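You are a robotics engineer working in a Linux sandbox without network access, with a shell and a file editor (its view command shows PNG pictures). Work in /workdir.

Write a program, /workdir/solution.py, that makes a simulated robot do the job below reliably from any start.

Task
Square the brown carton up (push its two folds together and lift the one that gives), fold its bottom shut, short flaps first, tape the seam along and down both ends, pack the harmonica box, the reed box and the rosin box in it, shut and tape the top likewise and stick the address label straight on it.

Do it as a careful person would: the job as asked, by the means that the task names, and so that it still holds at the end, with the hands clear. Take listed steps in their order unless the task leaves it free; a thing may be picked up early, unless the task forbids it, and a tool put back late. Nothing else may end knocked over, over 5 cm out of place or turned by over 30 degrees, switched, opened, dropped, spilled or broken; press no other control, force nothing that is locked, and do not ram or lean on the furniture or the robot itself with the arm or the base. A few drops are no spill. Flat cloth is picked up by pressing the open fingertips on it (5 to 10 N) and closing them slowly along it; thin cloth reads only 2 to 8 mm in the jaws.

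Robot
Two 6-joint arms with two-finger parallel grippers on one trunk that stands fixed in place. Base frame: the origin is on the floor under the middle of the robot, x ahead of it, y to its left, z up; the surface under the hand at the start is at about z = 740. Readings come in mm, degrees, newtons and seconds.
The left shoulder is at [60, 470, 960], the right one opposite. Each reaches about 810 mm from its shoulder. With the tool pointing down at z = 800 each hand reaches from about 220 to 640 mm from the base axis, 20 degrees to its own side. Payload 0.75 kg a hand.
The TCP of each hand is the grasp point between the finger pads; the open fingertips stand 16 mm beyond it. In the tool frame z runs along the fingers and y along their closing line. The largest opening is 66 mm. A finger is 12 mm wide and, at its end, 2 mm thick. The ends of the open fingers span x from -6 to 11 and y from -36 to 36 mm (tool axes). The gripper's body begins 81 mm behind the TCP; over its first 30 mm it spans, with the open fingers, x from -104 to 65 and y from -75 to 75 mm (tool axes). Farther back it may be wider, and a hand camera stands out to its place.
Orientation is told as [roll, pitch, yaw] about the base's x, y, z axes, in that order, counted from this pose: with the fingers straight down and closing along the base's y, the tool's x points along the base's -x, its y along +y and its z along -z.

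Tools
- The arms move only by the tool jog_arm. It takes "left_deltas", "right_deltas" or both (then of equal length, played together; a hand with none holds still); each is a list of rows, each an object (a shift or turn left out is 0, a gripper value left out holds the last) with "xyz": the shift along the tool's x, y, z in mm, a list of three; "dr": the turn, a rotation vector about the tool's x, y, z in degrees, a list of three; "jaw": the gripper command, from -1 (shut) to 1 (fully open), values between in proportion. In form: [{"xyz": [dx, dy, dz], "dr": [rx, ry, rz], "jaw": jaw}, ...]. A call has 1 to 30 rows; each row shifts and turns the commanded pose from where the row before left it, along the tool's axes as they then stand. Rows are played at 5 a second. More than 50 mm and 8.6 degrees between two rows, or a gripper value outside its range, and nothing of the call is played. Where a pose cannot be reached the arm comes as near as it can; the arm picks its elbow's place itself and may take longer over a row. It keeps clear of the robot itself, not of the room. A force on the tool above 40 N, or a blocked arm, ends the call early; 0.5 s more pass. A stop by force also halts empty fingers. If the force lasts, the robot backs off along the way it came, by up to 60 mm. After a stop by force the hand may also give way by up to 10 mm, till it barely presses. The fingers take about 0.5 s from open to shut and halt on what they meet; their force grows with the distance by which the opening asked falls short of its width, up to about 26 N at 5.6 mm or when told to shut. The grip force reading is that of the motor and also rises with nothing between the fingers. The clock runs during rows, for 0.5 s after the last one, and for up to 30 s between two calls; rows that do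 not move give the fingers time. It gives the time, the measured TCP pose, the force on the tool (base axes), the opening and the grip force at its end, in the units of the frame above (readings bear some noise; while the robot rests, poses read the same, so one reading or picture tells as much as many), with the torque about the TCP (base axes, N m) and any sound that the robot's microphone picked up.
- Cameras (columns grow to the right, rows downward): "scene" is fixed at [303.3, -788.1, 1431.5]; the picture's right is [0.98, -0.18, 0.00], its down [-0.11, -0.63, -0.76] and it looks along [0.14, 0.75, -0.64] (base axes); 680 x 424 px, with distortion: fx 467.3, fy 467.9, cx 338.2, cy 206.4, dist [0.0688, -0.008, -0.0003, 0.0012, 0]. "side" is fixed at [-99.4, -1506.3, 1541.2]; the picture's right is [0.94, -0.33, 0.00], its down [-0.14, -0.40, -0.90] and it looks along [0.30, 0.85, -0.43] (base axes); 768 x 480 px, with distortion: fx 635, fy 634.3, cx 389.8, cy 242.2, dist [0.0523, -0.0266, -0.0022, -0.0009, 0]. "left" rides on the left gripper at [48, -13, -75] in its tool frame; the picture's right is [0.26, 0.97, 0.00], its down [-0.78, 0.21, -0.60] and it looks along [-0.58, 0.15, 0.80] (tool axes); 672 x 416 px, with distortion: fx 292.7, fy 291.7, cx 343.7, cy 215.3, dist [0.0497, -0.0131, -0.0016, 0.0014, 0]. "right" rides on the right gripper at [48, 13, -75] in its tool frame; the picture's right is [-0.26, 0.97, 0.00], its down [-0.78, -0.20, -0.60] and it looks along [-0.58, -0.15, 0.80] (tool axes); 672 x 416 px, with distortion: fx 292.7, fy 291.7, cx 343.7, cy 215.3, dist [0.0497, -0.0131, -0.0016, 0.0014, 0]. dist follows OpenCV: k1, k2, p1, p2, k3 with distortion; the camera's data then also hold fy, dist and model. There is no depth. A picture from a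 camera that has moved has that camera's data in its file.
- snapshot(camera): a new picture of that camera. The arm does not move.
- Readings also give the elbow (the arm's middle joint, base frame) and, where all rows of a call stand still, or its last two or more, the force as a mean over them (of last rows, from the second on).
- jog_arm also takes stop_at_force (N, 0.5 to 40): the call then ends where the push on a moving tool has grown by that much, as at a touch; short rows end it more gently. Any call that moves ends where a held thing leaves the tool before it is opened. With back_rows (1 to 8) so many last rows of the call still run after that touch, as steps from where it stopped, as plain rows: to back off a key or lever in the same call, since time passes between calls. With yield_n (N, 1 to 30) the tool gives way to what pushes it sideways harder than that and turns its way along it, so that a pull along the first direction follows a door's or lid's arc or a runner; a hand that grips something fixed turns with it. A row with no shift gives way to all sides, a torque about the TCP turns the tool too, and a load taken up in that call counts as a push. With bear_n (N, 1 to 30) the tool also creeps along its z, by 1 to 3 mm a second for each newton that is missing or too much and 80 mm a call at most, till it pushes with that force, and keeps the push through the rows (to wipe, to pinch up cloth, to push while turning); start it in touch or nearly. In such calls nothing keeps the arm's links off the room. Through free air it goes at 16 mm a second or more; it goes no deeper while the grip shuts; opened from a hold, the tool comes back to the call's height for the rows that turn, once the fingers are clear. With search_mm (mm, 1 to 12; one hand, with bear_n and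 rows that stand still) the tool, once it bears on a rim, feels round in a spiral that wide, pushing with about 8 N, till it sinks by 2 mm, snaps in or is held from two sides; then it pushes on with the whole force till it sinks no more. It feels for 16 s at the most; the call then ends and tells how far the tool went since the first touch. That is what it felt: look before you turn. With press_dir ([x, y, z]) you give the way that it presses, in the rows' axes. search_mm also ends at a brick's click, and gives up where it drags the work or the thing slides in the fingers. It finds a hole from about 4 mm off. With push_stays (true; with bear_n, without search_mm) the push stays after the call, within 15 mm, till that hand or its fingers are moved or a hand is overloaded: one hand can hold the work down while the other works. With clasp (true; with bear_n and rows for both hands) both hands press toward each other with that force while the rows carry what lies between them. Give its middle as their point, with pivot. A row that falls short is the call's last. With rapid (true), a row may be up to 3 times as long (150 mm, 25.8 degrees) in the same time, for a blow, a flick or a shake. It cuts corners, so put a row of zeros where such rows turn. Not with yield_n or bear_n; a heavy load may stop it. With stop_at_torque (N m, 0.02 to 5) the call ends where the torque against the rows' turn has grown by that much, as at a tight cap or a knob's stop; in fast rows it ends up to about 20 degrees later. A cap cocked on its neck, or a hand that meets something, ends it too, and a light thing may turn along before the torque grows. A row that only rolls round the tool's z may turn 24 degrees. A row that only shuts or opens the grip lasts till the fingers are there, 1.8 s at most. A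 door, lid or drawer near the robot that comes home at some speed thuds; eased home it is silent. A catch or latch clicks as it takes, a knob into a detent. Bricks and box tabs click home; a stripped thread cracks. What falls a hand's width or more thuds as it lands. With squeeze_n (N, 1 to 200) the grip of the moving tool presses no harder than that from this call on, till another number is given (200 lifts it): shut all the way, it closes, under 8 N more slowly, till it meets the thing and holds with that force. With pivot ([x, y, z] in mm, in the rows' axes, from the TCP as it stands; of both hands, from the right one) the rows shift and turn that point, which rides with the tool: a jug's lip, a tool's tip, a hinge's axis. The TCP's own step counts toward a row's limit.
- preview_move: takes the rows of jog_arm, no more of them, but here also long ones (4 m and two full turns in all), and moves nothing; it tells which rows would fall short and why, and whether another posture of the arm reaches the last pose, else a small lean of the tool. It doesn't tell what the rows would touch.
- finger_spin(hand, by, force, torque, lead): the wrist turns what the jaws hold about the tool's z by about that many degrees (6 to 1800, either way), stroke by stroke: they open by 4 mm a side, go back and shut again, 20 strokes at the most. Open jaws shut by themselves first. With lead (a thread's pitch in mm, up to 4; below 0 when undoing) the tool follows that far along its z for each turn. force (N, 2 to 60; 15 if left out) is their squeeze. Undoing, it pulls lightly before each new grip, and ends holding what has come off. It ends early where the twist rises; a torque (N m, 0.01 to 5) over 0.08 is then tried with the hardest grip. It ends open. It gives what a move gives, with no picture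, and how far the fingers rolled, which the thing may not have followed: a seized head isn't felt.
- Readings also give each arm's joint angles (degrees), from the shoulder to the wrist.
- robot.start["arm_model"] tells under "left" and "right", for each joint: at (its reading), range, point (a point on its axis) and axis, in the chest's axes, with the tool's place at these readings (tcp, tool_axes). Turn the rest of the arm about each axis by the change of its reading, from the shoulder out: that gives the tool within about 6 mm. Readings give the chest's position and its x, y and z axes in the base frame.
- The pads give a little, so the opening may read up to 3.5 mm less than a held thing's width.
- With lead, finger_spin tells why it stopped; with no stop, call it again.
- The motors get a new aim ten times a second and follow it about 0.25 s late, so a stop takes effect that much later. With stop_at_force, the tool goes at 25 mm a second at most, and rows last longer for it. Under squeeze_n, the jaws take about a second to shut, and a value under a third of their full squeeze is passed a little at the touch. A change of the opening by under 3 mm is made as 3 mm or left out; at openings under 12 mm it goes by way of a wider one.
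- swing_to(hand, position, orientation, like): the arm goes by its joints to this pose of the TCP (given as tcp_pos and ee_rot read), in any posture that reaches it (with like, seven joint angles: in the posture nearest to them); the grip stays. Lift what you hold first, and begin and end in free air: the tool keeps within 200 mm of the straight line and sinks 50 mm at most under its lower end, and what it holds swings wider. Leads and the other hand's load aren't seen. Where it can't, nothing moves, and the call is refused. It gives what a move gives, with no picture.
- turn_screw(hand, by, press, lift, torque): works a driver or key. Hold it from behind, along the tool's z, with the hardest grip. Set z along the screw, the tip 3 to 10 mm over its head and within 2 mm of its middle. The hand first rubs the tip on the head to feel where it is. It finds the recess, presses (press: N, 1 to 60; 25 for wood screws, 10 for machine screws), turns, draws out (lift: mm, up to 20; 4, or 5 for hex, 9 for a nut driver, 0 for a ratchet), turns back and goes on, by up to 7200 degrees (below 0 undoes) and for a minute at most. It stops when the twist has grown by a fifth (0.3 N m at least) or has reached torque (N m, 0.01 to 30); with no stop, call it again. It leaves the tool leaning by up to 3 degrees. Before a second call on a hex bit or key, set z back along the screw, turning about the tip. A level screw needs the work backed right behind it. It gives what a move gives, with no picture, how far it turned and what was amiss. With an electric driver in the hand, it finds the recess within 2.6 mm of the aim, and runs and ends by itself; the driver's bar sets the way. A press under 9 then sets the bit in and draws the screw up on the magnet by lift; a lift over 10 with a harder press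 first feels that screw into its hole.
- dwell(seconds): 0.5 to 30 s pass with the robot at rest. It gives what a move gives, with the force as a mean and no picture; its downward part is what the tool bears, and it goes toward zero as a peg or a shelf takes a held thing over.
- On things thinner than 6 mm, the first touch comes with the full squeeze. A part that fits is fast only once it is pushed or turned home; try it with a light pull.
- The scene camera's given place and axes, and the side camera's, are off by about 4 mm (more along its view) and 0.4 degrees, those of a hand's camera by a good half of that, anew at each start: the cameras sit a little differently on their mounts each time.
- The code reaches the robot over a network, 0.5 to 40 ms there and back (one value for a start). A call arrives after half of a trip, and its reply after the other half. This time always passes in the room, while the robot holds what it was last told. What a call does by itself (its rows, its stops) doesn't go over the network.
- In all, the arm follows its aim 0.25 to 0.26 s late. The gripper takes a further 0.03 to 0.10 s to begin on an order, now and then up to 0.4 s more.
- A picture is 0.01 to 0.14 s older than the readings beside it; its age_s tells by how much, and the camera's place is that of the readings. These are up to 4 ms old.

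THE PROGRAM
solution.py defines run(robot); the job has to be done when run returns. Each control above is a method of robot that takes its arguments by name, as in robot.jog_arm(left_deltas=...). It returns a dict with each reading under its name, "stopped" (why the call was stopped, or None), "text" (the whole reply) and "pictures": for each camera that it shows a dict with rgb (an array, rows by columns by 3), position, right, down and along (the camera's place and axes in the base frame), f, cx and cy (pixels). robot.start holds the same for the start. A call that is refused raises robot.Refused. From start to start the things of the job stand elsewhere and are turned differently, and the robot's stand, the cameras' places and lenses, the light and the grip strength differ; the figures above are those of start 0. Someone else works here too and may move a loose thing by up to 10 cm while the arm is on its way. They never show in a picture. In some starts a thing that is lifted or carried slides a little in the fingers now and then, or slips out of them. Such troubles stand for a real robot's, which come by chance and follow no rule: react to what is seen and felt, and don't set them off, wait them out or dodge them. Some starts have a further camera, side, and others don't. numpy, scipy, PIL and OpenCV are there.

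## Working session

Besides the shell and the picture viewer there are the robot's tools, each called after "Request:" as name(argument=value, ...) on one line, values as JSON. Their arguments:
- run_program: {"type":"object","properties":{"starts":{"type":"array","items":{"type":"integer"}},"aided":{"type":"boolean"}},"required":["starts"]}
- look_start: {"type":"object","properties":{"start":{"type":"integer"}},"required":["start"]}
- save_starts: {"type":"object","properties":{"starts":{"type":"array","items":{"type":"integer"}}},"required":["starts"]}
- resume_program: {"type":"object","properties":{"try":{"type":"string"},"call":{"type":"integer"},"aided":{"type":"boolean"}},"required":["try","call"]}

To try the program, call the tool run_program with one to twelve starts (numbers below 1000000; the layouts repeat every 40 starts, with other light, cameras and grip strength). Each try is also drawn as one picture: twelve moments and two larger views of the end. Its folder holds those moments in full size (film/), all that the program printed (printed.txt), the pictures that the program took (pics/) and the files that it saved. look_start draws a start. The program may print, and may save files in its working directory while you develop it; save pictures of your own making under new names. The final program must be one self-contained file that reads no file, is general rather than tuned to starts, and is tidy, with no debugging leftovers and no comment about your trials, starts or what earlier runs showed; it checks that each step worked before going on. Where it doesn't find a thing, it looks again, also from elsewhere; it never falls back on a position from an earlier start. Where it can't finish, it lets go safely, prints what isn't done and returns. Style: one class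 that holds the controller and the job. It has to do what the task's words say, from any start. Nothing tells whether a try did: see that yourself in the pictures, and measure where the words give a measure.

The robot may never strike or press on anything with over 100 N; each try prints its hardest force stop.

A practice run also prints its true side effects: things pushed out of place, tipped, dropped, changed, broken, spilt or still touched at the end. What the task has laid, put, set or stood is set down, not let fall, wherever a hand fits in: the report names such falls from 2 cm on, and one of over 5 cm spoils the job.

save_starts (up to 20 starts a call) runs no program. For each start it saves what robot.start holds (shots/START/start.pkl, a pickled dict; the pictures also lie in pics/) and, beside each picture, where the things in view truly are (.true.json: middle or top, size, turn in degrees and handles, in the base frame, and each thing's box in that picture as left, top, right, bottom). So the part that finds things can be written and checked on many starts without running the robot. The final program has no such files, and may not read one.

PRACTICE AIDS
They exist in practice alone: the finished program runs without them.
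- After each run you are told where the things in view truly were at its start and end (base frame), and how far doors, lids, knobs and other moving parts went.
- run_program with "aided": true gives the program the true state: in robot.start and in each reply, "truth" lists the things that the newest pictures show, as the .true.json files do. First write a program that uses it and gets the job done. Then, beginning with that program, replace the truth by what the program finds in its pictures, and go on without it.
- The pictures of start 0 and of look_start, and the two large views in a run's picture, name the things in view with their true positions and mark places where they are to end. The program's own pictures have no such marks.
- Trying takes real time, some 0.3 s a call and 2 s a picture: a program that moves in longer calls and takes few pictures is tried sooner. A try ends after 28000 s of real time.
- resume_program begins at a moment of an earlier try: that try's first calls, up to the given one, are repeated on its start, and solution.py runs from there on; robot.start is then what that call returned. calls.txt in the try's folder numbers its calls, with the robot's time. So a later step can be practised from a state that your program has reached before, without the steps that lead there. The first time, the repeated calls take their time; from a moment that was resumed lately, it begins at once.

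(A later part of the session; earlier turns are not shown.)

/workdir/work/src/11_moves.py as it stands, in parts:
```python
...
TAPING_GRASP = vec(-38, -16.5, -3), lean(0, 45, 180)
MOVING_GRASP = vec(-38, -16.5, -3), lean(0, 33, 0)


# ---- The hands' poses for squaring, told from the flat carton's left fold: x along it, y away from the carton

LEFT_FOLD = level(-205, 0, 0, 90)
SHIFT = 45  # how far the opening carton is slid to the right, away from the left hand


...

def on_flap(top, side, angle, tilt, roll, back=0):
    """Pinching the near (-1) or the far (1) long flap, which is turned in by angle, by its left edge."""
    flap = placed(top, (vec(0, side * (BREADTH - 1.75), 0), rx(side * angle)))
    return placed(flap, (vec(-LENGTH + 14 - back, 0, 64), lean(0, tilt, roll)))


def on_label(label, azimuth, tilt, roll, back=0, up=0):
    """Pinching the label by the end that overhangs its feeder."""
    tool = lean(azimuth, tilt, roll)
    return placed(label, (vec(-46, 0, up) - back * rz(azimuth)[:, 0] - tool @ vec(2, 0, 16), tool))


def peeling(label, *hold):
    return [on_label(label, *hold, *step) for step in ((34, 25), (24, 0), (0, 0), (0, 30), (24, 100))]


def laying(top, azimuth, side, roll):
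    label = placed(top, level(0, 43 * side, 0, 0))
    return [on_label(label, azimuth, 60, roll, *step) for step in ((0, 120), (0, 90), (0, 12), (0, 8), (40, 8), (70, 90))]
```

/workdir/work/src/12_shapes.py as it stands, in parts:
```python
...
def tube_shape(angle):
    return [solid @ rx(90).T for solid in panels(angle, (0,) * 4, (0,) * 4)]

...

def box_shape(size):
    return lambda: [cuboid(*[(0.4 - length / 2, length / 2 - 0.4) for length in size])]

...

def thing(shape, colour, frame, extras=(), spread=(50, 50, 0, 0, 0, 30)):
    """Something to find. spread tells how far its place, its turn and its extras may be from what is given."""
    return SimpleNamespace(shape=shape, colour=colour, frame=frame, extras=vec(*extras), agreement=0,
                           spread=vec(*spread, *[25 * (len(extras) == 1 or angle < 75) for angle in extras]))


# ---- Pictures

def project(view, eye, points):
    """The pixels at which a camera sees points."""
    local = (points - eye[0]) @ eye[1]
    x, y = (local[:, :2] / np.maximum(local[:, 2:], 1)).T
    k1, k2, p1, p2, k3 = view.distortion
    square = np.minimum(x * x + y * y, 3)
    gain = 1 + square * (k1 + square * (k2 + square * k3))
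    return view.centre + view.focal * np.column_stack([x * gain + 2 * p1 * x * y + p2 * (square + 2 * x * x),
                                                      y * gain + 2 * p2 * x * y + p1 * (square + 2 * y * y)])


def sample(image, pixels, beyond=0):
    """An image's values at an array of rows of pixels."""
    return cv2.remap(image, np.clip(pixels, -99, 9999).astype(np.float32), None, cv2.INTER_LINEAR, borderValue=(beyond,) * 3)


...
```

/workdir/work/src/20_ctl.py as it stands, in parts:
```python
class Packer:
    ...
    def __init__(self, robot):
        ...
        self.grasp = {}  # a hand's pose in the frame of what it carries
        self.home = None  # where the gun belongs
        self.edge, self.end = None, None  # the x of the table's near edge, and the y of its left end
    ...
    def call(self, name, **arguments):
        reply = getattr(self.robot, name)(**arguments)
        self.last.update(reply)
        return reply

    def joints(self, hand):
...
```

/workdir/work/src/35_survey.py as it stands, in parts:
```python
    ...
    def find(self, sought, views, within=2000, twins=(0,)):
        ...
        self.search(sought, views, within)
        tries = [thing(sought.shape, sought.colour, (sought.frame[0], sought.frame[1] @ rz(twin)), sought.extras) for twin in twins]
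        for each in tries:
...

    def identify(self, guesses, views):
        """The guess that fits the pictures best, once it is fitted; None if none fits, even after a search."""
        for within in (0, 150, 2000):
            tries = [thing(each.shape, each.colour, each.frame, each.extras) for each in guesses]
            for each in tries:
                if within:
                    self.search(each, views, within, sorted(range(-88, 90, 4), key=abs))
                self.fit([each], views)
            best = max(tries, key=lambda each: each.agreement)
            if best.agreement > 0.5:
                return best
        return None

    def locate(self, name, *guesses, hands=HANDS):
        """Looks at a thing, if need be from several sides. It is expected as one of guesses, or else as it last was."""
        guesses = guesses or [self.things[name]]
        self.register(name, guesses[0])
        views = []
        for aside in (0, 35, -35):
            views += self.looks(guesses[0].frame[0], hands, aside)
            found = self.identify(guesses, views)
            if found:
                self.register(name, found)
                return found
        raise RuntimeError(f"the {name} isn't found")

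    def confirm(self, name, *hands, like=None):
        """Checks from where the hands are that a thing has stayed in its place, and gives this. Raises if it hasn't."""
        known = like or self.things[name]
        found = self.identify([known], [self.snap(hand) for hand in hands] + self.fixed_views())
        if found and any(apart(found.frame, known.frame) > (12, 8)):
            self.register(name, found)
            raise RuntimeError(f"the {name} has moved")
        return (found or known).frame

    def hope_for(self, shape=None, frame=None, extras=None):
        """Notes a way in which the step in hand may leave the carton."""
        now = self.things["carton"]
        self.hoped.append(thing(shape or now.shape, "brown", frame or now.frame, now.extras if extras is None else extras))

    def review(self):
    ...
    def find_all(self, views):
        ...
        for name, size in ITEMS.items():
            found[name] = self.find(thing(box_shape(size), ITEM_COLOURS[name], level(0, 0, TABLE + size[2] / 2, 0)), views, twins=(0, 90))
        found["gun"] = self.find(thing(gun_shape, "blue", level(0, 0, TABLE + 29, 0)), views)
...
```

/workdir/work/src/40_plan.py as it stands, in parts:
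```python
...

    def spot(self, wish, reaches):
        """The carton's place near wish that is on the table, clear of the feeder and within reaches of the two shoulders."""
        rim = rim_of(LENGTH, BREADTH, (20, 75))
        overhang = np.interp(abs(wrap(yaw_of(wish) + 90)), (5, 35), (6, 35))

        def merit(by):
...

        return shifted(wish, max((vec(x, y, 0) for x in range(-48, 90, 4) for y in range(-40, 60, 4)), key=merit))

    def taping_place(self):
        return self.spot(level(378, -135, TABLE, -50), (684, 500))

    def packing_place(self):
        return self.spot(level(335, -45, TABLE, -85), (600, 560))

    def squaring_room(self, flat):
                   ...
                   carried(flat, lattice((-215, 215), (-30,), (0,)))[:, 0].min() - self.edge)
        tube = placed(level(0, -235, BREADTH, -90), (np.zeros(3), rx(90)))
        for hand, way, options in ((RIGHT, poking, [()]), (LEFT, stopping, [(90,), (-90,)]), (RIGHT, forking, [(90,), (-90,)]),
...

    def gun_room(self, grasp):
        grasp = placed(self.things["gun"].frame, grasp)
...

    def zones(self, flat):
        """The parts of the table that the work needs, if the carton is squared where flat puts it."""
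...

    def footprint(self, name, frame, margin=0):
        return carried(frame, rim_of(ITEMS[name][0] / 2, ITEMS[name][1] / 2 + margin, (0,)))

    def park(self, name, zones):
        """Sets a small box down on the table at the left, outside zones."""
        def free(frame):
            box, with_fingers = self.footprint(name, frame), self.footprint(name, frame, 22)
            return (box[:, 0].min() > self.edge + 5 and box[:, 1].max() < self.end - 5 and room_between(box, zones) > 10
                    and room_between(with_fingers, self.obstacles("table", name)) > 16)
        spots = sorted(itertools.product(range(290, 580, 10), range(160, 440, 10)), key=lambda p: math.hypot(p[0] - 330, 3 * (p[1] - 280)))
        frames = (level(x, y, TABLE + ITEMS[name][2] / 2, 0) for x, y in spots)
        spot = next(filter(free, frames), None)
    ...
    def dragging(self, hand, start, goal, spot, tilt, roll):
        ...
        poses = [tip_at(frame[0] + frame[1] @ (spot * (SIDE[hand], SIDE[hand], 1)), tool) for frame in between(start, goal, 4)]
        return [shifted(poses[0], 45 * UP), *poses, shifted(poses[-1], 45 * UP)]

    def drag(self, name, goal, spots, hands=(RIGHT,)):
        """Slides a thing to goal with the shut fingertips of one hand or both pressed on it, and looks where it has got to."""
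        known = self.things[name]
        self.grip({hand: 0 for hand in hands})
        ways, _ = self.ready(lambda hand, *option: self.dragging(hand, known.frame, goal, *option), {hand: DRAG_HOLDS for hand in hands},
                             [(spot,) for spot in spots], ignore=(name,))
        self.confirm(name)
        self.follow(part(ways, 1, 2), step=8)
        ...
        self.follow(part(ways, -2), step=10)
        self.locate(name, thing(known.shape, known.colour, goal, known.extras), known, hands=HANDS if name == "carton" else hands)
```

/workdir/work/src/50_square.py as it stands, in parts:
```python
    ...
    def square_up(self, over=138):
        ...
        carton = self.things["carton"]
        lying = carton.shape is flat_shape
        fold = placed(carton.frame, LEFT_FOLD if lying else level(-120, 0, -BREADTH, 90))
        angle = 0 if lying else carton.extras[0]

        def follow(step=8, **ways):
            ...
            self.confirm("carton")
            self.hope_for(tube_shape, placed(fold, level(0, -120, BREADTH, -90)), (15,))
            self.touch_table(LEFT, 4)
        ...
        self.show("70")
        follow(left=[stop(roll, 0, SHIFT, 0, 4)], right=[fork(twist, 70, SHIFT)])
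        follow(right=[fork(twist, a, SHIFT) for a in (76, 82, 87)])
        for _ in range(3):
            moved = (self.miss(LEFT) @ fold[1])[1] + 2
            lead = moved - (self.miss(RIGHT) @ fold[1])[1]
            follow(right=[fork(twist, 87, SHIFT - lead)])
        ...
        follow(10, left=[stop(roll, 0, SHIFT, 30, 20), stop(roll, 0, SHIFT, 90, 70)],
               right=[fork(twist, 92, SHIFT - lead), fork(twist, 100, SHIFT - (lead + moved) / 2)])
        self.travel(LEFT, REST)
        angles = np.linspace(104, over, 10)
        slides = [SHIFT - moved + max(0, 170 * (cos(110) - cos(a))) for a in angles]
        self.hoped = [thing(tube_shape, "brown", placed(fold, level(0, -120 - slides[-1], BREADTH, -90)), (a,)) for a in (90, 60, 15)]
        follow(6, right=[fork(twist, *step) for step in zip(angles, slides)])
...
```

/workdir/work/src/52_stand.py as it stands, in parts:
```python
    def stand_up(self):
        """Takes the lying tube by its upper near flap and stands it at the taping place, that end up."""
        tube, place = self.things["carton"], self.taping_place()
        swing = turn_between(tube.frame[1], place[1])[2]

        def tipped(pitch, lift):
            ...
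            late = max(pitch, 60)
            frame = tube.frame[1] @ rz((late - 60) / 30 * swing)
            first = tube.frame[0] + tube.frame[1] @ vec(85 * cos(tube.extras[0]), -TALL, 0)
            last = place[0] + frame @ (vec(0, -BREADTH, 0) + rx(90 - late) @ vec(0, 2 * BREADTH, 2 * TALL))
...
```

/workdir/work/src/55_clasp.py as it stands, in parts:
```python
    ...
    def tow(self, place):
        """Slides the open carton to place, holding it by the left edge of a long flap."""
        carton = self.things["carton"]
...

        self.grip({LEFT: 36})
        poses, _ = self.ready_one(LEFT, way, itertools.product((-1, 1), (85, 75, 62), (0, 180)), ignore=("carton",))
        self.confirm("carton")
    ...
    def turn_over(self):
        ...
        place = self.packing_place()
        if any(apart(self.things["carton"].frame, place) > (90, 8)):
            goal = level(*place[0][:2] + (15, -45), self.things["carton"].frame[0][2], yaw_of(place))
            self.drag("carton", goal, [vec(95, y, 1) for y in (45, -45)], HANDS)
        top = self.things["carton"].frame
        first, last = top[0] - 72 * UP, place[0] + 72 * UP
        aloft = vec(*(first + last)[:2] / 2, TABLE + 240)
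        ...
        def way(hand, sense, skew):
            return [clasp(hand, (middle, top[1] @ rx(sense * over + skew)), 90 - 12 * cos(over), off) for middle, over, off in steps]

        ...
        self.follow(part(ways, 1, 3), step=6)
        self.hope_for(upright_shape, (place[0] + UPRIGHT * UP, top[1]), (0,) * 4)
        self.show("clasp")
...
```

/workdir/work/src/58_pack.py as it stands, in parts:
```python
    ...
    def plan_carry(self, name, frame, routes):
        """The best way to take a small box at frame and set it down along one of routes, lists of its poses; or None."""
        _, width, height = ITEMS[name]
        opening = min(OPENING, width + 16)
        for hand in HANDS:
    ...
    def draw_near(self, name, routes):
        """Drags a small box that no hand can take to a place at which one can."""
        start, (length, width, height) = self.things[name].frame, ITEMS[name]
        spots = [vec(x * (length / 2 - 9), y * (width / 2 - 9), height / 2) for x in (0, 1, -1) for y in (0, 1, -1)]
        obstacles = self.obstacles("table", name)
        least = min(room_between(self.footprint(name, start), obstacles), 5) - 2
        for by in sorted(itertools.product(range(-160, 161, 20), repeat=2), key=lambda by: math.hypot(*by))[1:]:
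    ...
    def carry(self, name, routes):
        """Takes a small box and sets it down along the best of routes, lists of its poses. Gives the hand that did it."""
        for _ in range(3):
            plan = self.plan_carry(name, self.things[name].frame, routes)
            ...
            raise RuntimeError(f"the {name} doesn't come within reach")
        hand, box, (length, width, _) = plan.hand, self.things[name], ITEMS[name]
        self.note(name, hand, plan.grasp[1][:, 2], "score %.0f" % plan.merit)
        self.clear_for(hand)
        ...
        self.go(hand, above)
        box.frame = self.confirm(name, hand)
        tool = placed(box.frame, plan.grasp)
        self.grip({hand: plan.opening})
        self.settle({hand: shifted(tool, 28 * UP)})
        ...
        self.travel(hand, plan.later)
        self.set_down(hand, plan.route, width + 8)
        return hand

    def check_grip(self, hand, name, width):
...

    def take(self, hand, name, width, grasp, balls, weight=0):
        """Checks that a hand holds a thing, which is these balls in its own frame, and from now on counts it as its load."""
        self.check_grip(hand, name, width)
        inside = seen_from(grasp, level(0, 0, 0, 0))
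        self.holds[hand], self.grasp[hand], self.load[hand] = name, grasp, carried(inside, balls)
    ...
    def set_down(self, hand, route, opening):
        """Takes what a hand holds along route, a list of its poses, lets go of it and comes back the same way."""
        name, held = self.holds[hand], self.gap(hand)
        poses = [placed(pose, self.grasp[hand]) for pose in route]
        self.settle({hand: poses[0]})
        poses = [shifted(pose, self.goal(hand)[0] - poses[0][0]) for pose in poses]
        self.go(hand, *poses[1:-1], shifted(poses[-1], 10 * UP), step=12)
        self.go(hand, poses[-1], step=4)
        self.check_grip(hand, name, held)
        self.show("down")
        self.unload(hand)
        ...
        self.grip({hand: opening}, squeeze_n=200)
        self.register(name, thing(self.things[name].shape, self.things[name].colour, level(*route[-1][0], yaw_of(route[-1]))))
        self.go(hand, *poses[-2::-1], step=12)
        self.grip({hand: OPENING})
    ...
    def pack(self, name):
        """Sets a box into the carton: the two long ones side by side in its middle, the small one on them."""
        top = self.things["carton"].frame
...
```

View /workdir/work/c1.png

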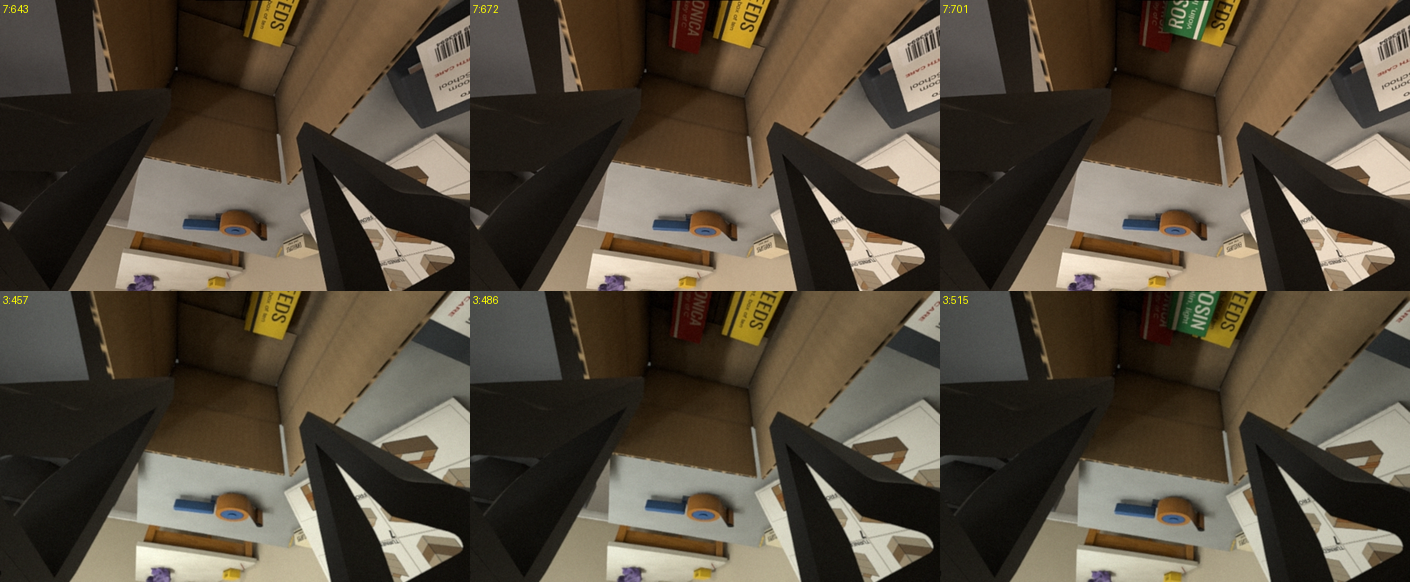

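```bash
cd /workdir/work; rm -rf src_v3; cp -r src src_v3; cat > /tmp/e2.py <<'EOF'
import sys; sys.path.insert(0,'/workdir/work')
from ed import *
# ---- head, moves, shapes
sub('00_head.py','import math\n','import math\nimport re\n')
sub('00_head.py','''OPENING = 66.0
''','''ORIGIN = np.zeros(3), np.eye(3)
OPENING = 66.0
''')
sub('11_moves.py','''MOVING_GRASP = vec(-38, -16.5, -3), lean(0, 33, 0)''','''MOVING_GRASPS = [(vec(-38, -16.5, -3), lean(0, tilt, roll)) for tilt, roll in ((33, 0), (45, 180), (20, 0), (45, 0), (33, 180))]''')
sub('11_moves.py','''LEFT_FOLD = level(-205, 0, 0, 90)
''','''LEFT_FOLD = level(-205, 0, 0, 90)
TUBE = level(-85, 0, BREADTH, 0)  # the squared carton's middle, told from the flat one's
''')
cut('11_moves.py','def on_flap(',None,'''def on_flap(top, side, angle, tilt, roll, back=0):
    """Pinching the near (-1) or the far (1) long flap, which is turned in by angle: by its left edge, or steeply from above."""
    flap = placed(top, (vec(0, side * (BREADTH - 1.75), 0), rx(side * angle)))
    if tilt < 55:
        return placed(flap, backed((vec(-70, 0, 74), lean(0, tilt, roll)), back))
    return placed(flap, (vec(-LENGTH + 14 - back, 0, 64), lean(0, tilt, roll)))


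def on_label(label, pinch, tilt, back=0, up=0):
    """Pinching the label: pinch is the fingertips' x and y on it, the way that they point, and the hand's roll."""
    x, y, azimuth, roll = pinch
    tool = lean(azimuth, tilt, roll)
    return placed(label, (vec(x, y, up) - back * rz(azimuth)[:, 0] - tool @ vec(2, 0, 16), tool))


def peeling(label, pinch, tilt):
    return [on_label(label, pinch, tilt, *step) for step in ((34, 25), (24, 0), (0, 0), (0, 30), (24, 100))]


def laying(top, pinch, side):
    label = placed(top, level(0, 43 * side, 0, 0))
    return [on_label(label, pinch, 60, *step) for step in ((0, 120), (0, 100), (0, 12), (0, 8), (40, 8), (70, 90))]
''')
sub('12_shapes.py','''    return [solid @ rx(90).T for solid in panels(angle, (0,) * 4, (0,) * 4)]''','''    return [solid @ rx(90).T + TUBE[0] for solid in panels(angle, (0,) * 4, (0,) * 4)]''')
sub('12_shapes.py','''def box_shape(size):
    return lambda: [cuboid(''','''def box_shape(*size):
    return [cuboid(''')
cut('12_shapes.py','def thing(','# ---- Pictures','''def thing(shape, colour, frame, extras=(), spread=(50, 50, 0, 0, 0, 30)):
    """Something to find. spread tells how far it may be shifted along and turned about its own axes from frame.
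    Of its shape's extras, the angles of the carton's walls and of its open flaps are found as well."""
    loose = [shape is tube_shape or shape is not box_shape and angle < 75 for angle in extras]
    return SimpleNamespace(shape=shape, colour=colour, frame=frame, extras=vec(*extras), agreement=0,
                           spread=vec(*spread, *25 * vec(*loose)))


def moved(known, frame):
    return thing(known.shape, known.colour, frame, known.extras)


def small_box(name, frame, height):
    """One of the small boxes on the table under frame, lying so that it has this height."""
    size = [length for length in ITEMS[name] if length != height] + [height]
    return thing(box_shape, ITEM_COLOURS[name], level(*frame[0][:2], TABLE + height / 2, yaw_of(frame)), size)


def footprint(box, frame, margin=0):
    return carried(frame, rim_of(box.extras[0] / 2, box.extras[1] / 2 + margin, (0,)))


''')
# ---- controller
sub('20_ctl.py','''        self.home = None''','''        self.handled = None  # the name of the loose thing that the step in hand is about
        self.heard = []  # the sounds so far
        self.home = None''')
sub('20_ctl.py','''        self.last.update(reply)
''','''        self.last.update(reply)
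        self.heard += " ".join(re.findall("heard: (.*)", reply["text"])).replace(",", " ").split()
''')
sub('30_see.py','''poses = [((each.frame[0] + v[:3], turn(v[3:6]) @ each.frame[1]), each.extras + v[6:])''','''poses = [(placed(each.frame, (v[:3], turn(v[3:6]))), each.extras + v[6:])''')
sub('35_survey.py','''thing(sought.shape, sought.colour, (sought.frame[0], sought.frame[1] @ rz(twin)), sought.extras)''','''moved(sought, (sought.frame[0], sought.frame[1] @ rz(twin)))''')
sub('35_survey.py','''thing(box_shape(size), ITEM_COLOURS[name], level(0, 0, TABLE + size[2] / 2, 0))''','''small_box(name, ORIGIN, size[2])''')
cut('35_survey.py','''    def identify(''','''    def hope_for(''','''    def identify(self, guesses, views):
        """The guess that fits the pictures best, once it is fitted; None if none fits, even after a search."""
        def best_of(tries):
            for each in tries:
                self.fit([each], views)
            return max(tries, key=lambda each: each.agreement)

        for within in (0, 150, 2000):
            tries = [moved(each, each.frame) for each in guesses]
            for each in tries if within else ():
                self.search(each, views, within, sorted(range(-88, 90, 4), key=abs))
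            best = best_of(tries)
            rivals = [moved(each, best.frame) for each in guesses if each.shape is best.shape is not box_shape]
            if rivals[1:]:
                best = max(best, best_of(rivals), key=lambda each: each.agreement)
            if best.agreement > 0.5:
                return best
        return None

    def locate(self, name, *guesses, hands=HANDS):
        """Looks at a thing, if need be from several sides. It is expected as one of guesses, or else as it last was."""
        guesses = guesses or [self.things[name]]
        self.register(name, guesses[0])
        frame, views = guesses[0].frame, []
        for aside in (0, 35, -35):
            views += self.looks(frame[0] + frame[1] @ np.vstack(guesses[0].shape(*guesses[0].extras)).mean(axis=0), hands, aside)
            found = self.identify(guesses, views)
            if found:
                self.register(name, found)
                return found
        raise RuntimeError(f"the {name} isn't found")

    def glance(self, name, *hands):
        """Looks at a thing from where the hands are, and gives its place."""
        found = self.identify([self.things[name]], [self.snap(hand) for hand in hands] + self.fixed_views())
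        if found:
            self.register(name, found)
        return self.things[name].frame

    def confirm(self, name, *hands):
        """Checks that a thing has stayed in its place, and gives this. Raises if it hasn't."""
        before = self.things[name].frame
        if any(apart(self.glance(name, *hands), before) > (12, 8)):
            raise RuntimeError(f"the {name} has moved")
        return self.things[name].frame

    def in_hand(self, hand, spread):
        """Looks how what a hand holds lies in it, and gives the hand's pose in its frame."""
        known = self.things[self.holds[hand]]
        held = thing(known.shape, known.colour, placed(self.pose(hand), seen_from(self.grasp[hand], ORIGIN)), (), spread)
        self.fit([held], [self.snap(camera) for camera in self.skew])
        if held.agreement < 0.3:
            raise RuntimeError(f"the {self.holds[hand]} isn't seen in the {hand} hand")
        return seen_from(held.frame, self.pose(hand))

''')
# ---- plan
sub('40_plan.py','''    def spot(self, wish, reaches):''','''    def spot(self, wish, reaches, overhang):''')
sub('40_plan.py','''        overhang = np.interp(abs(wrap(yaw_of(wish) + 90)), (5, 35), (6, 35))
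''','')
sub('40_plan.py','(684, 500))','(684, 500), 35)')
sub('40_plan.py','level(335, -45, TABLE, -85), (600, 560))','level(335, -35, TABLE, -85), (568, 580), 15)')
sub('40_plan.py','for y in range(-40, 60, 4)','for y in range(-40, 72, 4)')
sub('40_plan.py','tube = placed(level(0, -235, BREADTH, -90), (np.zeros(3), rx(90)))','tube = placed(level(0, -235, BREADTH, -90), (ORIGIN[0], rx(90)))')
cut('40_plan.py','''    def gun_room(''','''    def zones(''','''    def lies_flat(self):
        carton = self.things["carton"]
        return carton.shape is flat_shape or carton.shape is tube_shape and carton.extras[0] < 20

    def gun_room(self, grasp, frame=None):
        tool = placed(frame or self.things["gun"].frame, grasp)
        return self.best_score(RIGHT, lambda: [shifted(tool, 80 * UP), tool], ignore=("gun",), gap=50)

    def moving_grasp(self, *frames):
        """A grasp with which the gun can be taken or laid at all of frames, or None."""
        return next((grasp for least in (6, 0) for grasp in MOVING_GRASPS
                     if all(self.gun_room(grasp, frame) > least for frame in frames)), None)

    def move_gun_aside(self):
        """Lays the gun where it can be taken for taping and leaves room to square the carton."""
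        gun = self.things["gun"]
        for x, y in sorted(itertools.product(range(-30, 121, 30), range(0, -181, -30)), key=lambda by: math.hypot(*by)):
            aside = level(*gun.frame[0] + (x, y, 0), min(yaw_of(gun.frame), 15))
            self.register("gun", moved(gun, aside))
            fits = (room_between(carried(aside, GUN), self.room["clutter"]) > 10 and self.gun_room(TAPING_GRASP) > 9
                    and self.moving_grasp(gun.frame, aside) and (not self.lies_flat() or self.squaring_place()))
            self.register("gun", gun)
            if fits:
                return self.move_gun(aside)
        raise RuntimeError("there is no other place for the gun")

''')
cut('40_plan.py','''    def footprint(''','''    def park(''')
sub('40_plan.py','''        def free(frame):
            box, with_fingers = self.footprint(name, frame), self.footprint(name, frame, 22)
''','''        known = self.things[name]

        def free(frame):
            box, with_fingers = footprint(known, frame), footprint(known, frame, 22)
''')
sub('40_plan.py','TABLE + ITEMS[name][2] / 2, 0) for x, y in spots','known.frame[0][2], 0) for x, y in spots')
sub('40_plan.py','[shifted(poses[0], 45 * UP), *poses, shifted(poses[-1], 45 * UP)]','[shifted(poses[0], 60 * UP), *poses, shifted(poses[-1], 60 * UP)]')
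sub('40_plan.py','thing(known.shape, known.colour, goal, known.extras), known','moved(known, goal), known')
# ---- square, stand
sub('50_square.py','''        lying = carton.shape is flat_shape
        fold = placed(carton.frame, LEFT_FOLD if lying else level(-120, 0, -BREADTH, 90))
        angle = 0 if lying else carton.extras[0]
''','''        fold, angle = placed(carton.frame, LEFT_FOLD), 0 if carton.shape is flat_shape else carton.extras[0]
''')
sub('50_square.py','self.hope_for(tube_shape, placed(fold, level(0, -120, BREADTH, -90)), (15,))','self.hope_for(tube_shape, extras=(15,))')
sub('50_square.py','''        follow(left=[stop(roll, 0, SHIFT, 0, 4)], right=[fork(twist, 70, SHIFT)])
''','''        follow(left=[stop(roll, 0, 0, 0, 12), stop(roll, 0, SHIFT, 0, 10)], right=[fork(twist, 70), fork(twist, 70, SHIFT)])
''')
sub('50_square.py','''            moved = (self''','''            pushed = (self''')
sub('50_square.py','lead = moved -','lead = pushed -'); sub('50_square.py','(lead + moved)','(lead + pushed)'); sub('50_square.py','SHIFT - moved +','SHIFT - pushed +')
sub('50_square.py','placed(fold, level(0, -120 - slides[-1], BREADTH, -90))','placed(carton.frame, level(slides[-1], 0, 0, 0))')
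sub('52_stand.py','''        tube, place = self.things["carton"], self.taping_place()
        swing = turn_between(tube.frame[1], place[1])[2]
''','''        tube, place = placed(self.things["carton"].frame, TUBE), self.taping_place()
        swing = turn_between(tube[1], place[1])[2]
''')
sub('52_stand.py','frame = tube.frame[1] @ rz','frame = tube[1] @ rz')
sub('52_stand.py','first = tube.frame[0] + tube.frame[1] @ vec(85 * cos(tube.extras[0]), -TALL, 0)','first = tube[0] + tube[1] @ vec(85 * cos(self.things["carton"].extras[0]), -TALL, 0)')
# ---- clasp
sub('55_clasp.py','holding it by the left edge of a long flap','holding it by a long flap')
sub('55_clasp.py','''        self.grip({LEFT: 36})
        poses, _ = self.ready_one(LEFT, way, itertools.product((-1, 1), (85, 75, 62), (0, 180)), ignore=("carton",))''','''        tilts = (85, 75, 62) if carton.extras[3] > 75 else (50, 40, 25)
        self.grip({LEFT: 36})
        poses, _ = self.ready_one(LEFT, way, itertools.product((-1, 1), tilts, (0, 180)), ignore=("carton",))''')
sub('55_clasp.py','''        if any(apart(self.things["carton"].frame, place) > (90, 8)):
            goal = level(*place[0][:2] + (15, -45), self.things["carton"].frame[0][2], yaw_of(place))
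            self.drag("carton", goal, [vec(95, y, 1) for y in (45, -45)], HANDS)
        top = self.things["carton"].frame
''','''        top = self.things["carton"].frame
        goal = level(max(place[0][0] + 15, self.edge + BREADTH + 5), -90, top[0][2], yaw_of(place))
        if any(apart(top, goal) > (50, 14)):
            self.drag("carton", goal, [vec(95, y, 1) for y in (45, -45)], HANDS)
        top = self.things["carton"].frame
        swing = turn_between(top[1], place[1])[2]
''')
sub('55_clasp.py','(middle, top[1] @ rx(sense * over + skew))','(middle, top[1] @ rz(swing * over / 180) @ rx(sense * over + skew))')
sub('55_clasp.py','(place[0] + UPRIGHT * UP, top[1]), (0,) * 4)','shifted(place, UPRIGHT * UP), (0,) * 4)')
# ---- pack
sub('58_pack.py','''        _, width, height = ITEMS[name]
        opening''','''        _, width, height = self.things[name].extras
        opening''')
sub('58_pack.py','''        start, (length, width, height) = self.things[name].frame, ITEMS[name]
''','''        box = self.things[name]
        start, (length, width, height) = box.frame, box.extras
''')
sub('58_pack.py','self.footprint(name, ','footprint(box, ',0)
sub('58_pack.py',''' Gives the hand that did it."""
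''','''"""
        self.handled = name
''')
cut('58_pack.py','''        hand, box, (length''','''        self.note(name''','''        hand, (length, width, _) = plan.hand, self.things[name].extras
''')
sub('58_pack.py','''        box.frame = self.confirm(name, hand)
        tool = placed(box.frame, plan.grasp)
''','''        tool = placed(self.confirm(name, hand), plan.grasp)
''')
sub('58_pack.py','''width + 8)
        return hand
''','''width + 8)
''')
sub('58_pack.py','seen_from(grasp, level(0, 0, 0, 0))','seen_from(grasp, ORIGIN)')
sub('58_pack.py','''        name, held = self.holds[hand], self.gap(hand)
''','''        name = self.holds[hand]
''')
sub('58_pack.py','''        self.check_grip(hand, name, held)
''','''        self.check_hold(hand)
''')
sub('58_pack.py','''        self.settle({hand: poses[0]})
''','''        self.check_hold(hand)
        self.settle({hand: poses[0]})
''')
sub('58_pack.py','''    def take(self''','''    def check_hold(self, hand):
        if self.gap(hand) < 12:
            raise RuntimeError(f"the {self.holds[hand]} has slipped from the {hand} hand")

    def take(self''')
sub('58_pack.py','''thing(self.things[name].shape, self.things[name].colour, level(*route[-1][0], yaw_of(route[-1]))))
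''','''moved(self.things[name], level(*route[-1][0], yaw_of(route[-1]))))
        self.handled = None
''')
sub('58_pack.py','''        _, width, height = ITEMS[name]
        rest''','''        _, width, height = self.things[name].extras
        rest''')
sub('58_pack.py','''        side, floor = {"reed box": (1, -95), "harmonica box": (-1, -95), "rosin box": (0, -66)}[name]
''','''        side = {"reed box": 1, "harmonica box": -1, "rosin box": 0}[name]
        floor = -95 if side else max(self.things[other].extras[2] for other in ITEMS if other != name) - 96
''')
sub('58_pack.py','steps = [(0, 135, 0), (0, 20, 0), (0, floor + 55, 0), (28, floor + 47, 15), (28, rest, 15)]','steps = [(0, 135, 0), (0, 20, 0), (0, rest + 35, 0), (28, rest + 27, 15), (28, rest, 15)]')
cut('58_pack.py','''        hand = self.carry(''',None,'''        self.carry(name, [[placed(top, (vec(0, y * side, z), rx(roll * side) @ rz(about))) for y, z, roll in steps] for about in (0, 180)])
        self.register("carton", self.things["carton"])
        self.handled = name
        if not self.is_packed(name):
            raise RuntimeError(f"the {name} isn't in the carton")
        self.handled = None

    def is_packed(self, name):
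        """Looks into the open carton, and tells whether a small box is in it."""
        top = self.things["carton"].frame
        view = self.look(LEFT, top[0] - 75 * UP, itertools.product((yaw_of(top), yaw_of(top) + 180), (0, 8), (350, 400)))
        points = carried(top, lattice(range(-110, 111, 5), range(-75, 76, 5), (-65,)))[:, :3]
        shown = sample(likeness(view, ITEM_COLOURS[name]), project(view, self.eye(view), points)[None]) > 0.3
        self.note("inside", name, 25 * shown.sum())
        if 25 * shown.sum() < 700:
            return False
        self.room.pop(name, None)
        self.done.add(f"pack the {name}")
        return True
''')
# ---- fold
cut('60_fold.py','''        def helper(''',None,'''        def helper(tilt, roll, angle, back=0):
            normal = vec(0, -cos(angle), sin(angle))
            point = vec(70, 1.75 - BREADTH, 0) + 58 * vec(0, sin(angle), cos(angle)) + (1.75 + back) * normal
            return placed(top, touching(point, lean(90, tilt, roll), -normal))

        def press(tilt, roll, height):
            return placed(top, tip_at((-75, np.interp(height, (5, 52), (-3, 13)), 2 + height), lean(0, tilt, roll)))

        def way(hand, *hold):
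            if hand == LEFT:
                return [press(*hold, 95)] * 6 + [press(*hold, height) for height in (52, 25, 0)]
            return [shifted(helper(*hold, 30, 20), 35 * UP), *[helper(*hold, a) for a in (35, 50, 65, 78, 88, 88, 88, 88)]]

        self.grip({LEFT: OPENING, RIGHT: 0})
        ways, holds = self.ready(way, {LEFT: list(itertools.product((35, 45), (0, 180))),
                                       RIGHT: list(itertools.product((25, 40), (0, 180)))}, ignore=("carton",))
        self.confirm("carton")
        for angle in (90, 53):
            self.hope_for(extras=(angle, 90, angle, 90))
        self.follow(part(ways, 1, 6), step=8)
        self.settle({RIGHT: ways[RIGHT][5]})
        self.show("near")
        self.things["carton"].extras[0] = 88
        top = self.glance("carton")
        poses = way(LEFT, *holds[LEFT])
        self.go(LEFT, *poses[6:], step=8)
        self.go(LEFT, pressing(LEFT, poses[-1], -force * UP), step=6)
        self.show("both")
        self.nudge(RIGHT, 60 * UP)
        self.things["carton"].extras[:] = 90
        return self.glance("carton")
''')
# ---- tape
cut('70_tape.py','''    def take_gun(''','''    def put_back(''','''    def take_gun(self, grasp):
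        """Takes the gun, which lies on its side, by its handle."""
        self.handled, gun = "gun", self.things["gun"].frame
        self.grip({RIGHT: OPENING})
        self.ready_one(RIGHT, lambda: [shifted(placed(gun, grasp), up * UP) for up in (80, 0)], ignore=("gun",), gap=50)
        self.go(RIGHT, shifted(placed(self.confirm("gun", RIGHT), grasp), 35 * UP))
        gun = self.confirm("gun", RIGHT)
        tool = placed(gun, grasp)
        self.grip({RIGHT: 50})
        self.go(RIGHT, tool, step=8)
        self.settle({RIGHT: tool})
        self.grip({RIGHT: 0}, squeeze_n=200)
        self.take(RIGHT, "gun", 23, seen_from(gun, self.pose(RIGHT)), GUN, 4.5)
        self.go(RIGHT, shifted(tool, 30 * UP), shifted(tool, 110 * UP), step=8)
        self.show("lifted", ("scene",))

''')
cut('70_tape.py','''    def move_gun(''','''    def steady(''','''    def move_gun(self, place):
        self.take_gun(self.moving_grasp(self.things["gun"].frame, place) or MOVING_GRASPS[0])
        self.put_back(RIGHT, place)
        self.confirm("gun", RIGHT)

''')
cut('70_tape.py','''    def steady(''','''    def check_tape(''','''    def steady(self, top):
        """Presses the shut left fingertips on the far flap, so that the carton stays in place. Gives the pose above that spot."""
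        def way(*hold):
            return [placed(top, tip_at((-10, 60 + height / 2, 2 + height), lean(*hold))) for height in (40, 0)]

        self.grip({LEFT: 0})
        (above, on), _ = self.ready_one(LEFT, way, itertools.product((-45, -60, -75), (50, 60), (0, 180)), ignore=("carton",))
        self.go(LEFT, on, pressing(LEFT, on, -12 * UP), step=6)
        return above

    def tape(self):
        """Holds the flaps shut with the left hand, and tapes up the right end, along the seam and down the left end."""
        top = self.hold_shut()
        self.take_gun(TAPING_GRASP)
        score, path = self.rate(RIGHT, [pose for stretch in taping(top, self.grasp[RIGHT]) for pose in stretch], ("carton",))
        self.note("taping score", score)
        if score < 0:
            raise RuntimeError("the gun doesn't reach along the seam")
        self.travel(RIGHT, path[0])
        for force in (5, 6.5, 8):
            grasp = self.in_hand(RIGHT, (5, 1, 5, 1, 6, 1))
            start, first, second, cut = taping(self.glance("carton"), grasp, force)
            self.go(RIGHT, start[0])
            self.settle({RIGHT: start[0]})
            self.heard = []
            self.go(RIGHT, *start[1:3], step=5, hold=2)
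            self.show("on"); self.roller(top, grasp)
            self.go(RIGHT, start[3], step=6, hold=1)
            if "rip" in self.heard:
                break
            self.note("NO RIP")
            self.go(RIGHT, shifted(start[3], 30 * top[1][:, 0]), start[0], step=8)
        else:
            raise RuntimeError("the tape doesn't stick")
        self.go(RIGHT, *first, step=6)
        self.show("half"); self.roller(top, grasp)
        self.go(LEFT, shifted(self.pose(LEFT), 15 * UP), placed(top, tip_at((-130, 30, 60), lean(-10, 45, 0))), step=10)
        above = self.steady(top)
        self.go(RIGHT, *second, step=6)
        self.show("second"); self.roller(top, grasp)
        self.go(RIGHT, *cut, step=10)
        self.go(LEFT, above, step=10)
        self.put_back(RIGHT)
        self.review()
        self.check_tape()

''')
cut('70_tape.py','''            for name, xs, zs in''',None,'''            for xs, zs in ((np.arange(10, 115, 5), (2,)), ((LENGTH,), np.arange(-32, -7, 4))):
                on, beside = (self.brownness(view, carried(carton.frame, lattice(end * vec(*xs), ys, zs))) for ys in ((-8, 8), (-55, 55)))
                self.note("tape", hand, np.percentile(on, (20, 50)) * 100, np.percentile(beside, (50, 90)) * 100)
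                if np.percentile(on, 20) < np.median(beside) + 0.05:
                    raise RuntimeError(f"the tape is missing at the {hand} end")

    def brownness(self, view, balls):
        """How deep the colour is at these points: the tape's is deeper than the card's."""
        colours = sample(view.balanced, project(view, self.eye(view), balls[:, :3])[None])[0]
        return 1 - colours[:, 2] / (colours[:, 0] + 0.01)
''')
sub('11_moves.py','''

# ---- The hands' poses for squaring''','''

def taping(top, grasp, force=5):
    """The right hand's poses for a strip of tape: up the right end, to the seam's middle, on down the left end, and for
    the cut. Each is told by the roller's x along the seam and z over the flaps, the gun's pitch and the push."""
    def rolling(x, z, pitch, along=0, down=0):
        axes = ry(pitch) @ rx(90)
        pose = placed(placed(top, (vec(x, 0, z) - axes @ ROLLER, axes)), grasp)
        return pressing(RIGHT, pose, top[1] @ vec(along, 0, -down), (ROLLER - grasp[0]) @ grasp[1])

    end = LENGTH + 11
    stretches = ([(end + 30, -47, 88), (end, -47, 88), (end, -47, 88, -force), (end, -5, 88, -force)],
                 [(end, 4, 86, -2.5), (end - 7, 15, 84), (LENGTH - 12, 14, 80, 0, 3), (LENGTH - 25, 14, 80, 0, 7), (5, 14, 80, 0, 7)],
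                 [(20 - LENGTH, 14, 66, 0, 7), (-LENGTH - 4, 13, 56, 0, 3), (-end - 9, 6, 45), (-end - 7, -6, 36),
                  (-end, -10, 32, force), (-end, -48, 32, force)],
                 [(-end - 2, -48, 48), (-end - 10, -48, 66), (-end - 60, -40, 70), (-end - 60, 50, 70)])
    return [[rolling(*step) for step in steps] for steps in stretches]


# ---- The hands' poses for squaring''')
open('/workdir/work/src/80_label.py','w').write('''
    # ---- The label

    def label_holds(self, azimuths=(0,)):
        """The ways to pinch the label, at the first of azimuths that has any, with room on the feeder and over the carton."""
        label, top = self.things["label"].frame, self.things["carton"].frame
        for azimuth in azimuths:
            holds = [(pinch, tilt) for roll in (90, -90) for pinch in [(-46, 0, azimuth, roll)] for tilt in (65, 55)
                     if self.best_score(LEFT, lambda: peeling(label, pinch, tilt), ignore=("label",), gap=22) > 3
                     and self.best_score(LEFT, lambda side: laying(top, pinch, side), [(1,), (-1,)], ignore=("carton",)) > 5]
            if holds:
                return holds
        return []

    def clear_feeder(self):
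        """Drags the shut carton to where it leaves the left hand room in front of the feeder, if there is such a place."""
        carton = self.things["carton"]
        for by in sorted(itertools.product(range(-60, 61, 20), range(-120, 41, 20)), key=lambda by: math.hypot(*by)):
            goal = shifted(carton.frame, (*by, 0))
            rim = carried(goal, rim_of(LENGTH, BREADTH, (-50,)))
            self.register("carton", moved(carton, shifted(goal, (4, 8, 0))))
            fits = rim[:, 0].min() > max(self.edge - 45, 195) and room_between(rim, self.obstacles("carton", "table")) > 8 and self.label_holds()
            self.register("carton", carton)
            if fits:
                return self.drag("carton", goal, [UP])

    def take_label(self):
        """Pinches the end of the label that overhangs the feeder, and peels it off."""
        label = self.locate("label", hands=(LEFT,)).frame
        if not self.label_holds():
            self.clear_feeder()
        self.clear_for(LEFT)
        self.grip({LEFT: 22})
        poses, (pinch, _) = self.ready_one(LEFT, lambda *hold: peeling(label, *hold), self.label_holds((0, -15, 15, -30)), ignore=("label",))
        self.go(LEFT, poses[1], step=8)
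        self.settle({LEFT: poses[1]})
        self.nudge(LEFT, poses[2][0] - poses[1][0], step=6)
        self.show("at label", ("left",))
        self.grip({LEFT: 0}, squeeze_n=200)
        self.show("pinched", ("left",))
        self.go(LEFT, *poses[3:], step=6)
        self.holds[LEFT], self.grasp[LEFT] = "label", on_label(ORIGIN, pinch, 90)
        self.show("peeled", ("left", "scene"))

    def pinch_of(self, grasp):
        """The pinch by which the left hand holds the label, from its pose in the label's frame."""
        return *(grasp[0] + grasp[1] @ (2, 0, 16))[:2], heading(grasp[1][:, 2]), math.copysign(90, grasp[1][2, 1] * ROLL_SIGN)

    def stick_label(self):
        """Lays the label lengthwise on a long flap, holds it there while the left hand lets go, and presses it down all over."""
        top, pinch = self.things["carton"].frame, self.pinch_of(self.grasp[LEFT])

        def dab(hold, x, height=0, force=0):
            return pressing(RIGHT, placed(top, tip_at((x, 43 * side, 2 + height), lean(*hold))), -force * UP)

        self.load[LEFT] = vec((2, 0, 50, 30), (2, 0, 90, 35))
        _, path = max((self.rate(LEFT, laying(top, pinch, side)[:1]) for side in (1, -1)), key=lambda entry: entry[0])
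        self.go(LEFT, shifted(self.goal(LEFT), (top[0][2] + 130 - self.goal(LEFT)[0][2]) * UP))
        self.load[LEFT] = np.zeros((0, 4))
        poses, (side,) = self.ready_one(LEFT, lambda side: laying(top, pinch, side), [(1,), (-1,)], ignore=("carton",))
        self.look(RIGHT, self.pose(LEFT)[0] + 60 * self.pose(LEFT)[1][:, 2], itertools.product((yaw_of(top) + 180, yaw_of(top) + 135), (35, 48), (300,)))
        pinch = self.pinch_of(self.in_hand(LEFT, (6, 6, 8, 4, 10, 10)))
        self.note("pinch", vec(*pinch))
        top = self.confirm("carton")
        poses = laying(top, pinch, side)
        self.go(LEFT, poses[1])
        self.settle({LEFT: poses[1]})
        self.show("over", ("left", "scene", "right"))
        self.nudge(LEFT, poses[2][0] - poses[1][0], step=5)
        self.holds[LEFT] = None
        self.done.add("lay the label on")
        self.grip({RIGHT: 0})
        _, hold = self.ready_one(RIGHT, lambda *hold: [dab(hold, 25, 50), dab(hold, 25)],
                                 itertools.product((90, 135, 180), (35,), (0, 90, -90, 180)), ignore=("carton",))
        self.go(RIGHT, dab(hold, 25), dab(hold, 25, force=6), step=6)
        self.show("pressed", ("left", "scene"))
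        self.grip({LEFT: 10})
        self.go(LEFT, *poses[3:5], step=4)
        self.go(LEFT, poses[5])
        self.go(RIGHT, dab(hold, 25, 50))
        self.show("let go", ("left", "scene"))

    def press_label(self):
        """Finds the label on the carton, and dabs it down from its middle outward with the open right fingers."""
        top = self.things["carton"].frame
        label = self.locate("label on top", *[thing(label_shape, "white", placed(top, level(0, y, 3, 0))) for y in (43, -43)]).frame
        del self.room["label on top"]
        self.note("LABEL", seen_from(top, label)[0], yaw_of(seen_from(top, label)))

        def dab(hold, x, height=0, force=0):
            return pressing(RIGHT, placed(label, tip_at((x, 0, height), lean(*hold))), -force * UP)

        self.grip({RIGHT: 44})
        _, hold = self.ready_one(RIGHT, lambda *hold: [dab(hold, 0, 50), dab(hold, -50), dab(hold, 50)],
                                 itertools.product((0, 180), (0, 15, 30), (0, 180)), ignore=("carton",))
        for gap, xs in ((44, (0, -17, -34, -50, 17, 34, 50)), (6, (42, 8, -25, -46))):
            self.grip({RIGHT: gap})
            for x in xs:
                self.go(RIGHT, dab(hold, x, 14), step=12)
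                self.go(RIGHT, dab(hold, x), dab(hold, x, force=5), dab(hold, x), dab(hold, x, 14), step=6)
        self.go(RIGHT, dab(hold, x, 60))
        self.show("dabbed", ("left", "scene"))
''')
sub('80_label.py','''        self.load[LEFT] = vec((2, 0, 50, 30), (2, 0, 90, 35))
        _, path = max((self.rate(LEFT, laying(top, pinch, side)[:1]) for side in (1, -1)), key=lambda entry: entry[0])
''','')
sub('80_label.py','''        self.load[LEFT] = np.zeros((0, 4))
''','')
cut('90_job.py','''        if carton.shape is flat_shape:
''','''        if carton.shape is tube_shape:
''','''        if self.lies_flat():
            flat = self.squaring_place()
            if flat is None or self.gun_room(TAPING_GRASP) < 3:
                return "move the gun aside", self.move_gun_aside
            zones = self.zones(flat)
            for name in ITEMS:
                if room_between(footprint(self.things[name], self.things[name].frame), zones) < 0:
                    return f"put the {name} aside", self.park, name, zones
            if flat is not carton.frame:
                return "slide the flat carton clear", self.slide_flat, flat
        if self.lies_flat() or carton.shape is tube_shape and carton.extras[0] < 80:
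            return "square the carton", self.square_up
''')
cut('90_job.py','''        if "stick the label on" not''','''        if any(apart(self.things["gun"]''','''        if "lay the label on" not in self.done:
            return ("lay the label on", self.stick_label) if self.holds[LEFT] else ("take the label", self.take_label)
        if "press the label down" not in self.done:
            return "press the label down", self.press_label
''')
cut('90_job.py','''    def work(''',None,'''    def work(self):
        """Takes step after step. After one has failed it lets go, looks afresh and goes on from what it sees."""
        tried, step = [], ("look the table over", self.survey)
        while step:
            name, method, *arguments = step
            if tried.count(name) == (12 if method == self.recover else 4):
                raise RuntimeError(f"it didn't manage to {name}")
            tried.append(name)
            self.stage(name)
            try:
                method(*arguments)
                self.done.add(name)
                step = self.next_step()
            except RuntimeError as trouble:
                print(f"Couldn't {name}: {trouble}.")
                self.note("TROUBLE", trouble)
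                step = ("recover", self.recover) if self.home else step

    def recover(self):
        """Lets go, and looks for the carton and for the thing that was being handled."""
        self.let_go()
        self.review()
        name, carton = self.handled, self.things["carton"]
        if name == "gun":
            self.locate(name, hands=(RIGHT,))
        elif name and not (carton.shape is upright_shape and max(carton.extras) < 20 and self.is_packed(name)):
            self.locate(name, *[small_box(name, self.things[name].frame, height) for height in ITEMS[name][::-1]], hands=(LEFT,))
        self.handled = None

    def let_go(self):
        """Takes the hands off the work, and puts back the gun or the box that they hold."""
        for hand in HANDS[::-1]:
            name, pose = self.holds[hand], self.pose(hand)
            if name and name != "label":
                self.grip({hand: 0})
                if self.gap(hand) < 12:
                    under = placed(pose, seen_from(self.grasp[hand], ORIGIN))
                    self.register(name, moved(self.things[name], level(*under[0][:2], self.things[name].frame[0][2], yaw_of(under))))
                    self.unload(hand)
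            if not self.holds[hand] and self.gap(hand) < 56:
                self.grip({hand: self.gap(hand) + 10}, squeeze_n=200)
            for away in (shifted(backed(pose, 40), 30 * UP), shifted(pose, 40 * UP), backed(pose, 30)):
                if self.chain({hand: [away]}, self.aimed, 8, 5):
                    self.go(hand, away, step=8)
                    break
        for hand in HANDS:
            if self.holds[hand] not in (None, "label"):
                self.put_back(hand)

    def finish(self):
        """Does the job and takes the hands away. Where it can't finish, it lets go and tells what isn't done."""
        try:
            self.work()
        except RuntimeError as trouble:
            print(f"Giving up, as {trouble}. Not done: {', '.join(step for step in JOB if step not in self.done)}.")
            with contextlib.suppress(RuntimeError):
                self.let_go()
        for hand in HANDS:
            with contextlib.suppress(RuntimeError):
                self.travel(hand, REST)


def run(robot):
    Packer(robot).finish()
''')
sub('00_head.py','import itertools\n','import contextlib\nimport itertools\n')
sub('00_head.py','''# Lengths are in mm''','''JOB = ("square the carton", "fold the short bottom flaps", "tape the bottom", "turn the carton over", "pack the reed box",
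       "pack the harmonica box", "pack the rosin box", "fold the short top flaps", "tape the top", "lay the label on",
       "press the label down")
# Lengths are in mm''')
EOF
python3 /tmp/e2.py && cat src/*.py > /tmp/j.py && cd /tmp && python3 -c "
from j import *
print(lean(0,90,90)[2,1])"
```

```text
1.0
```

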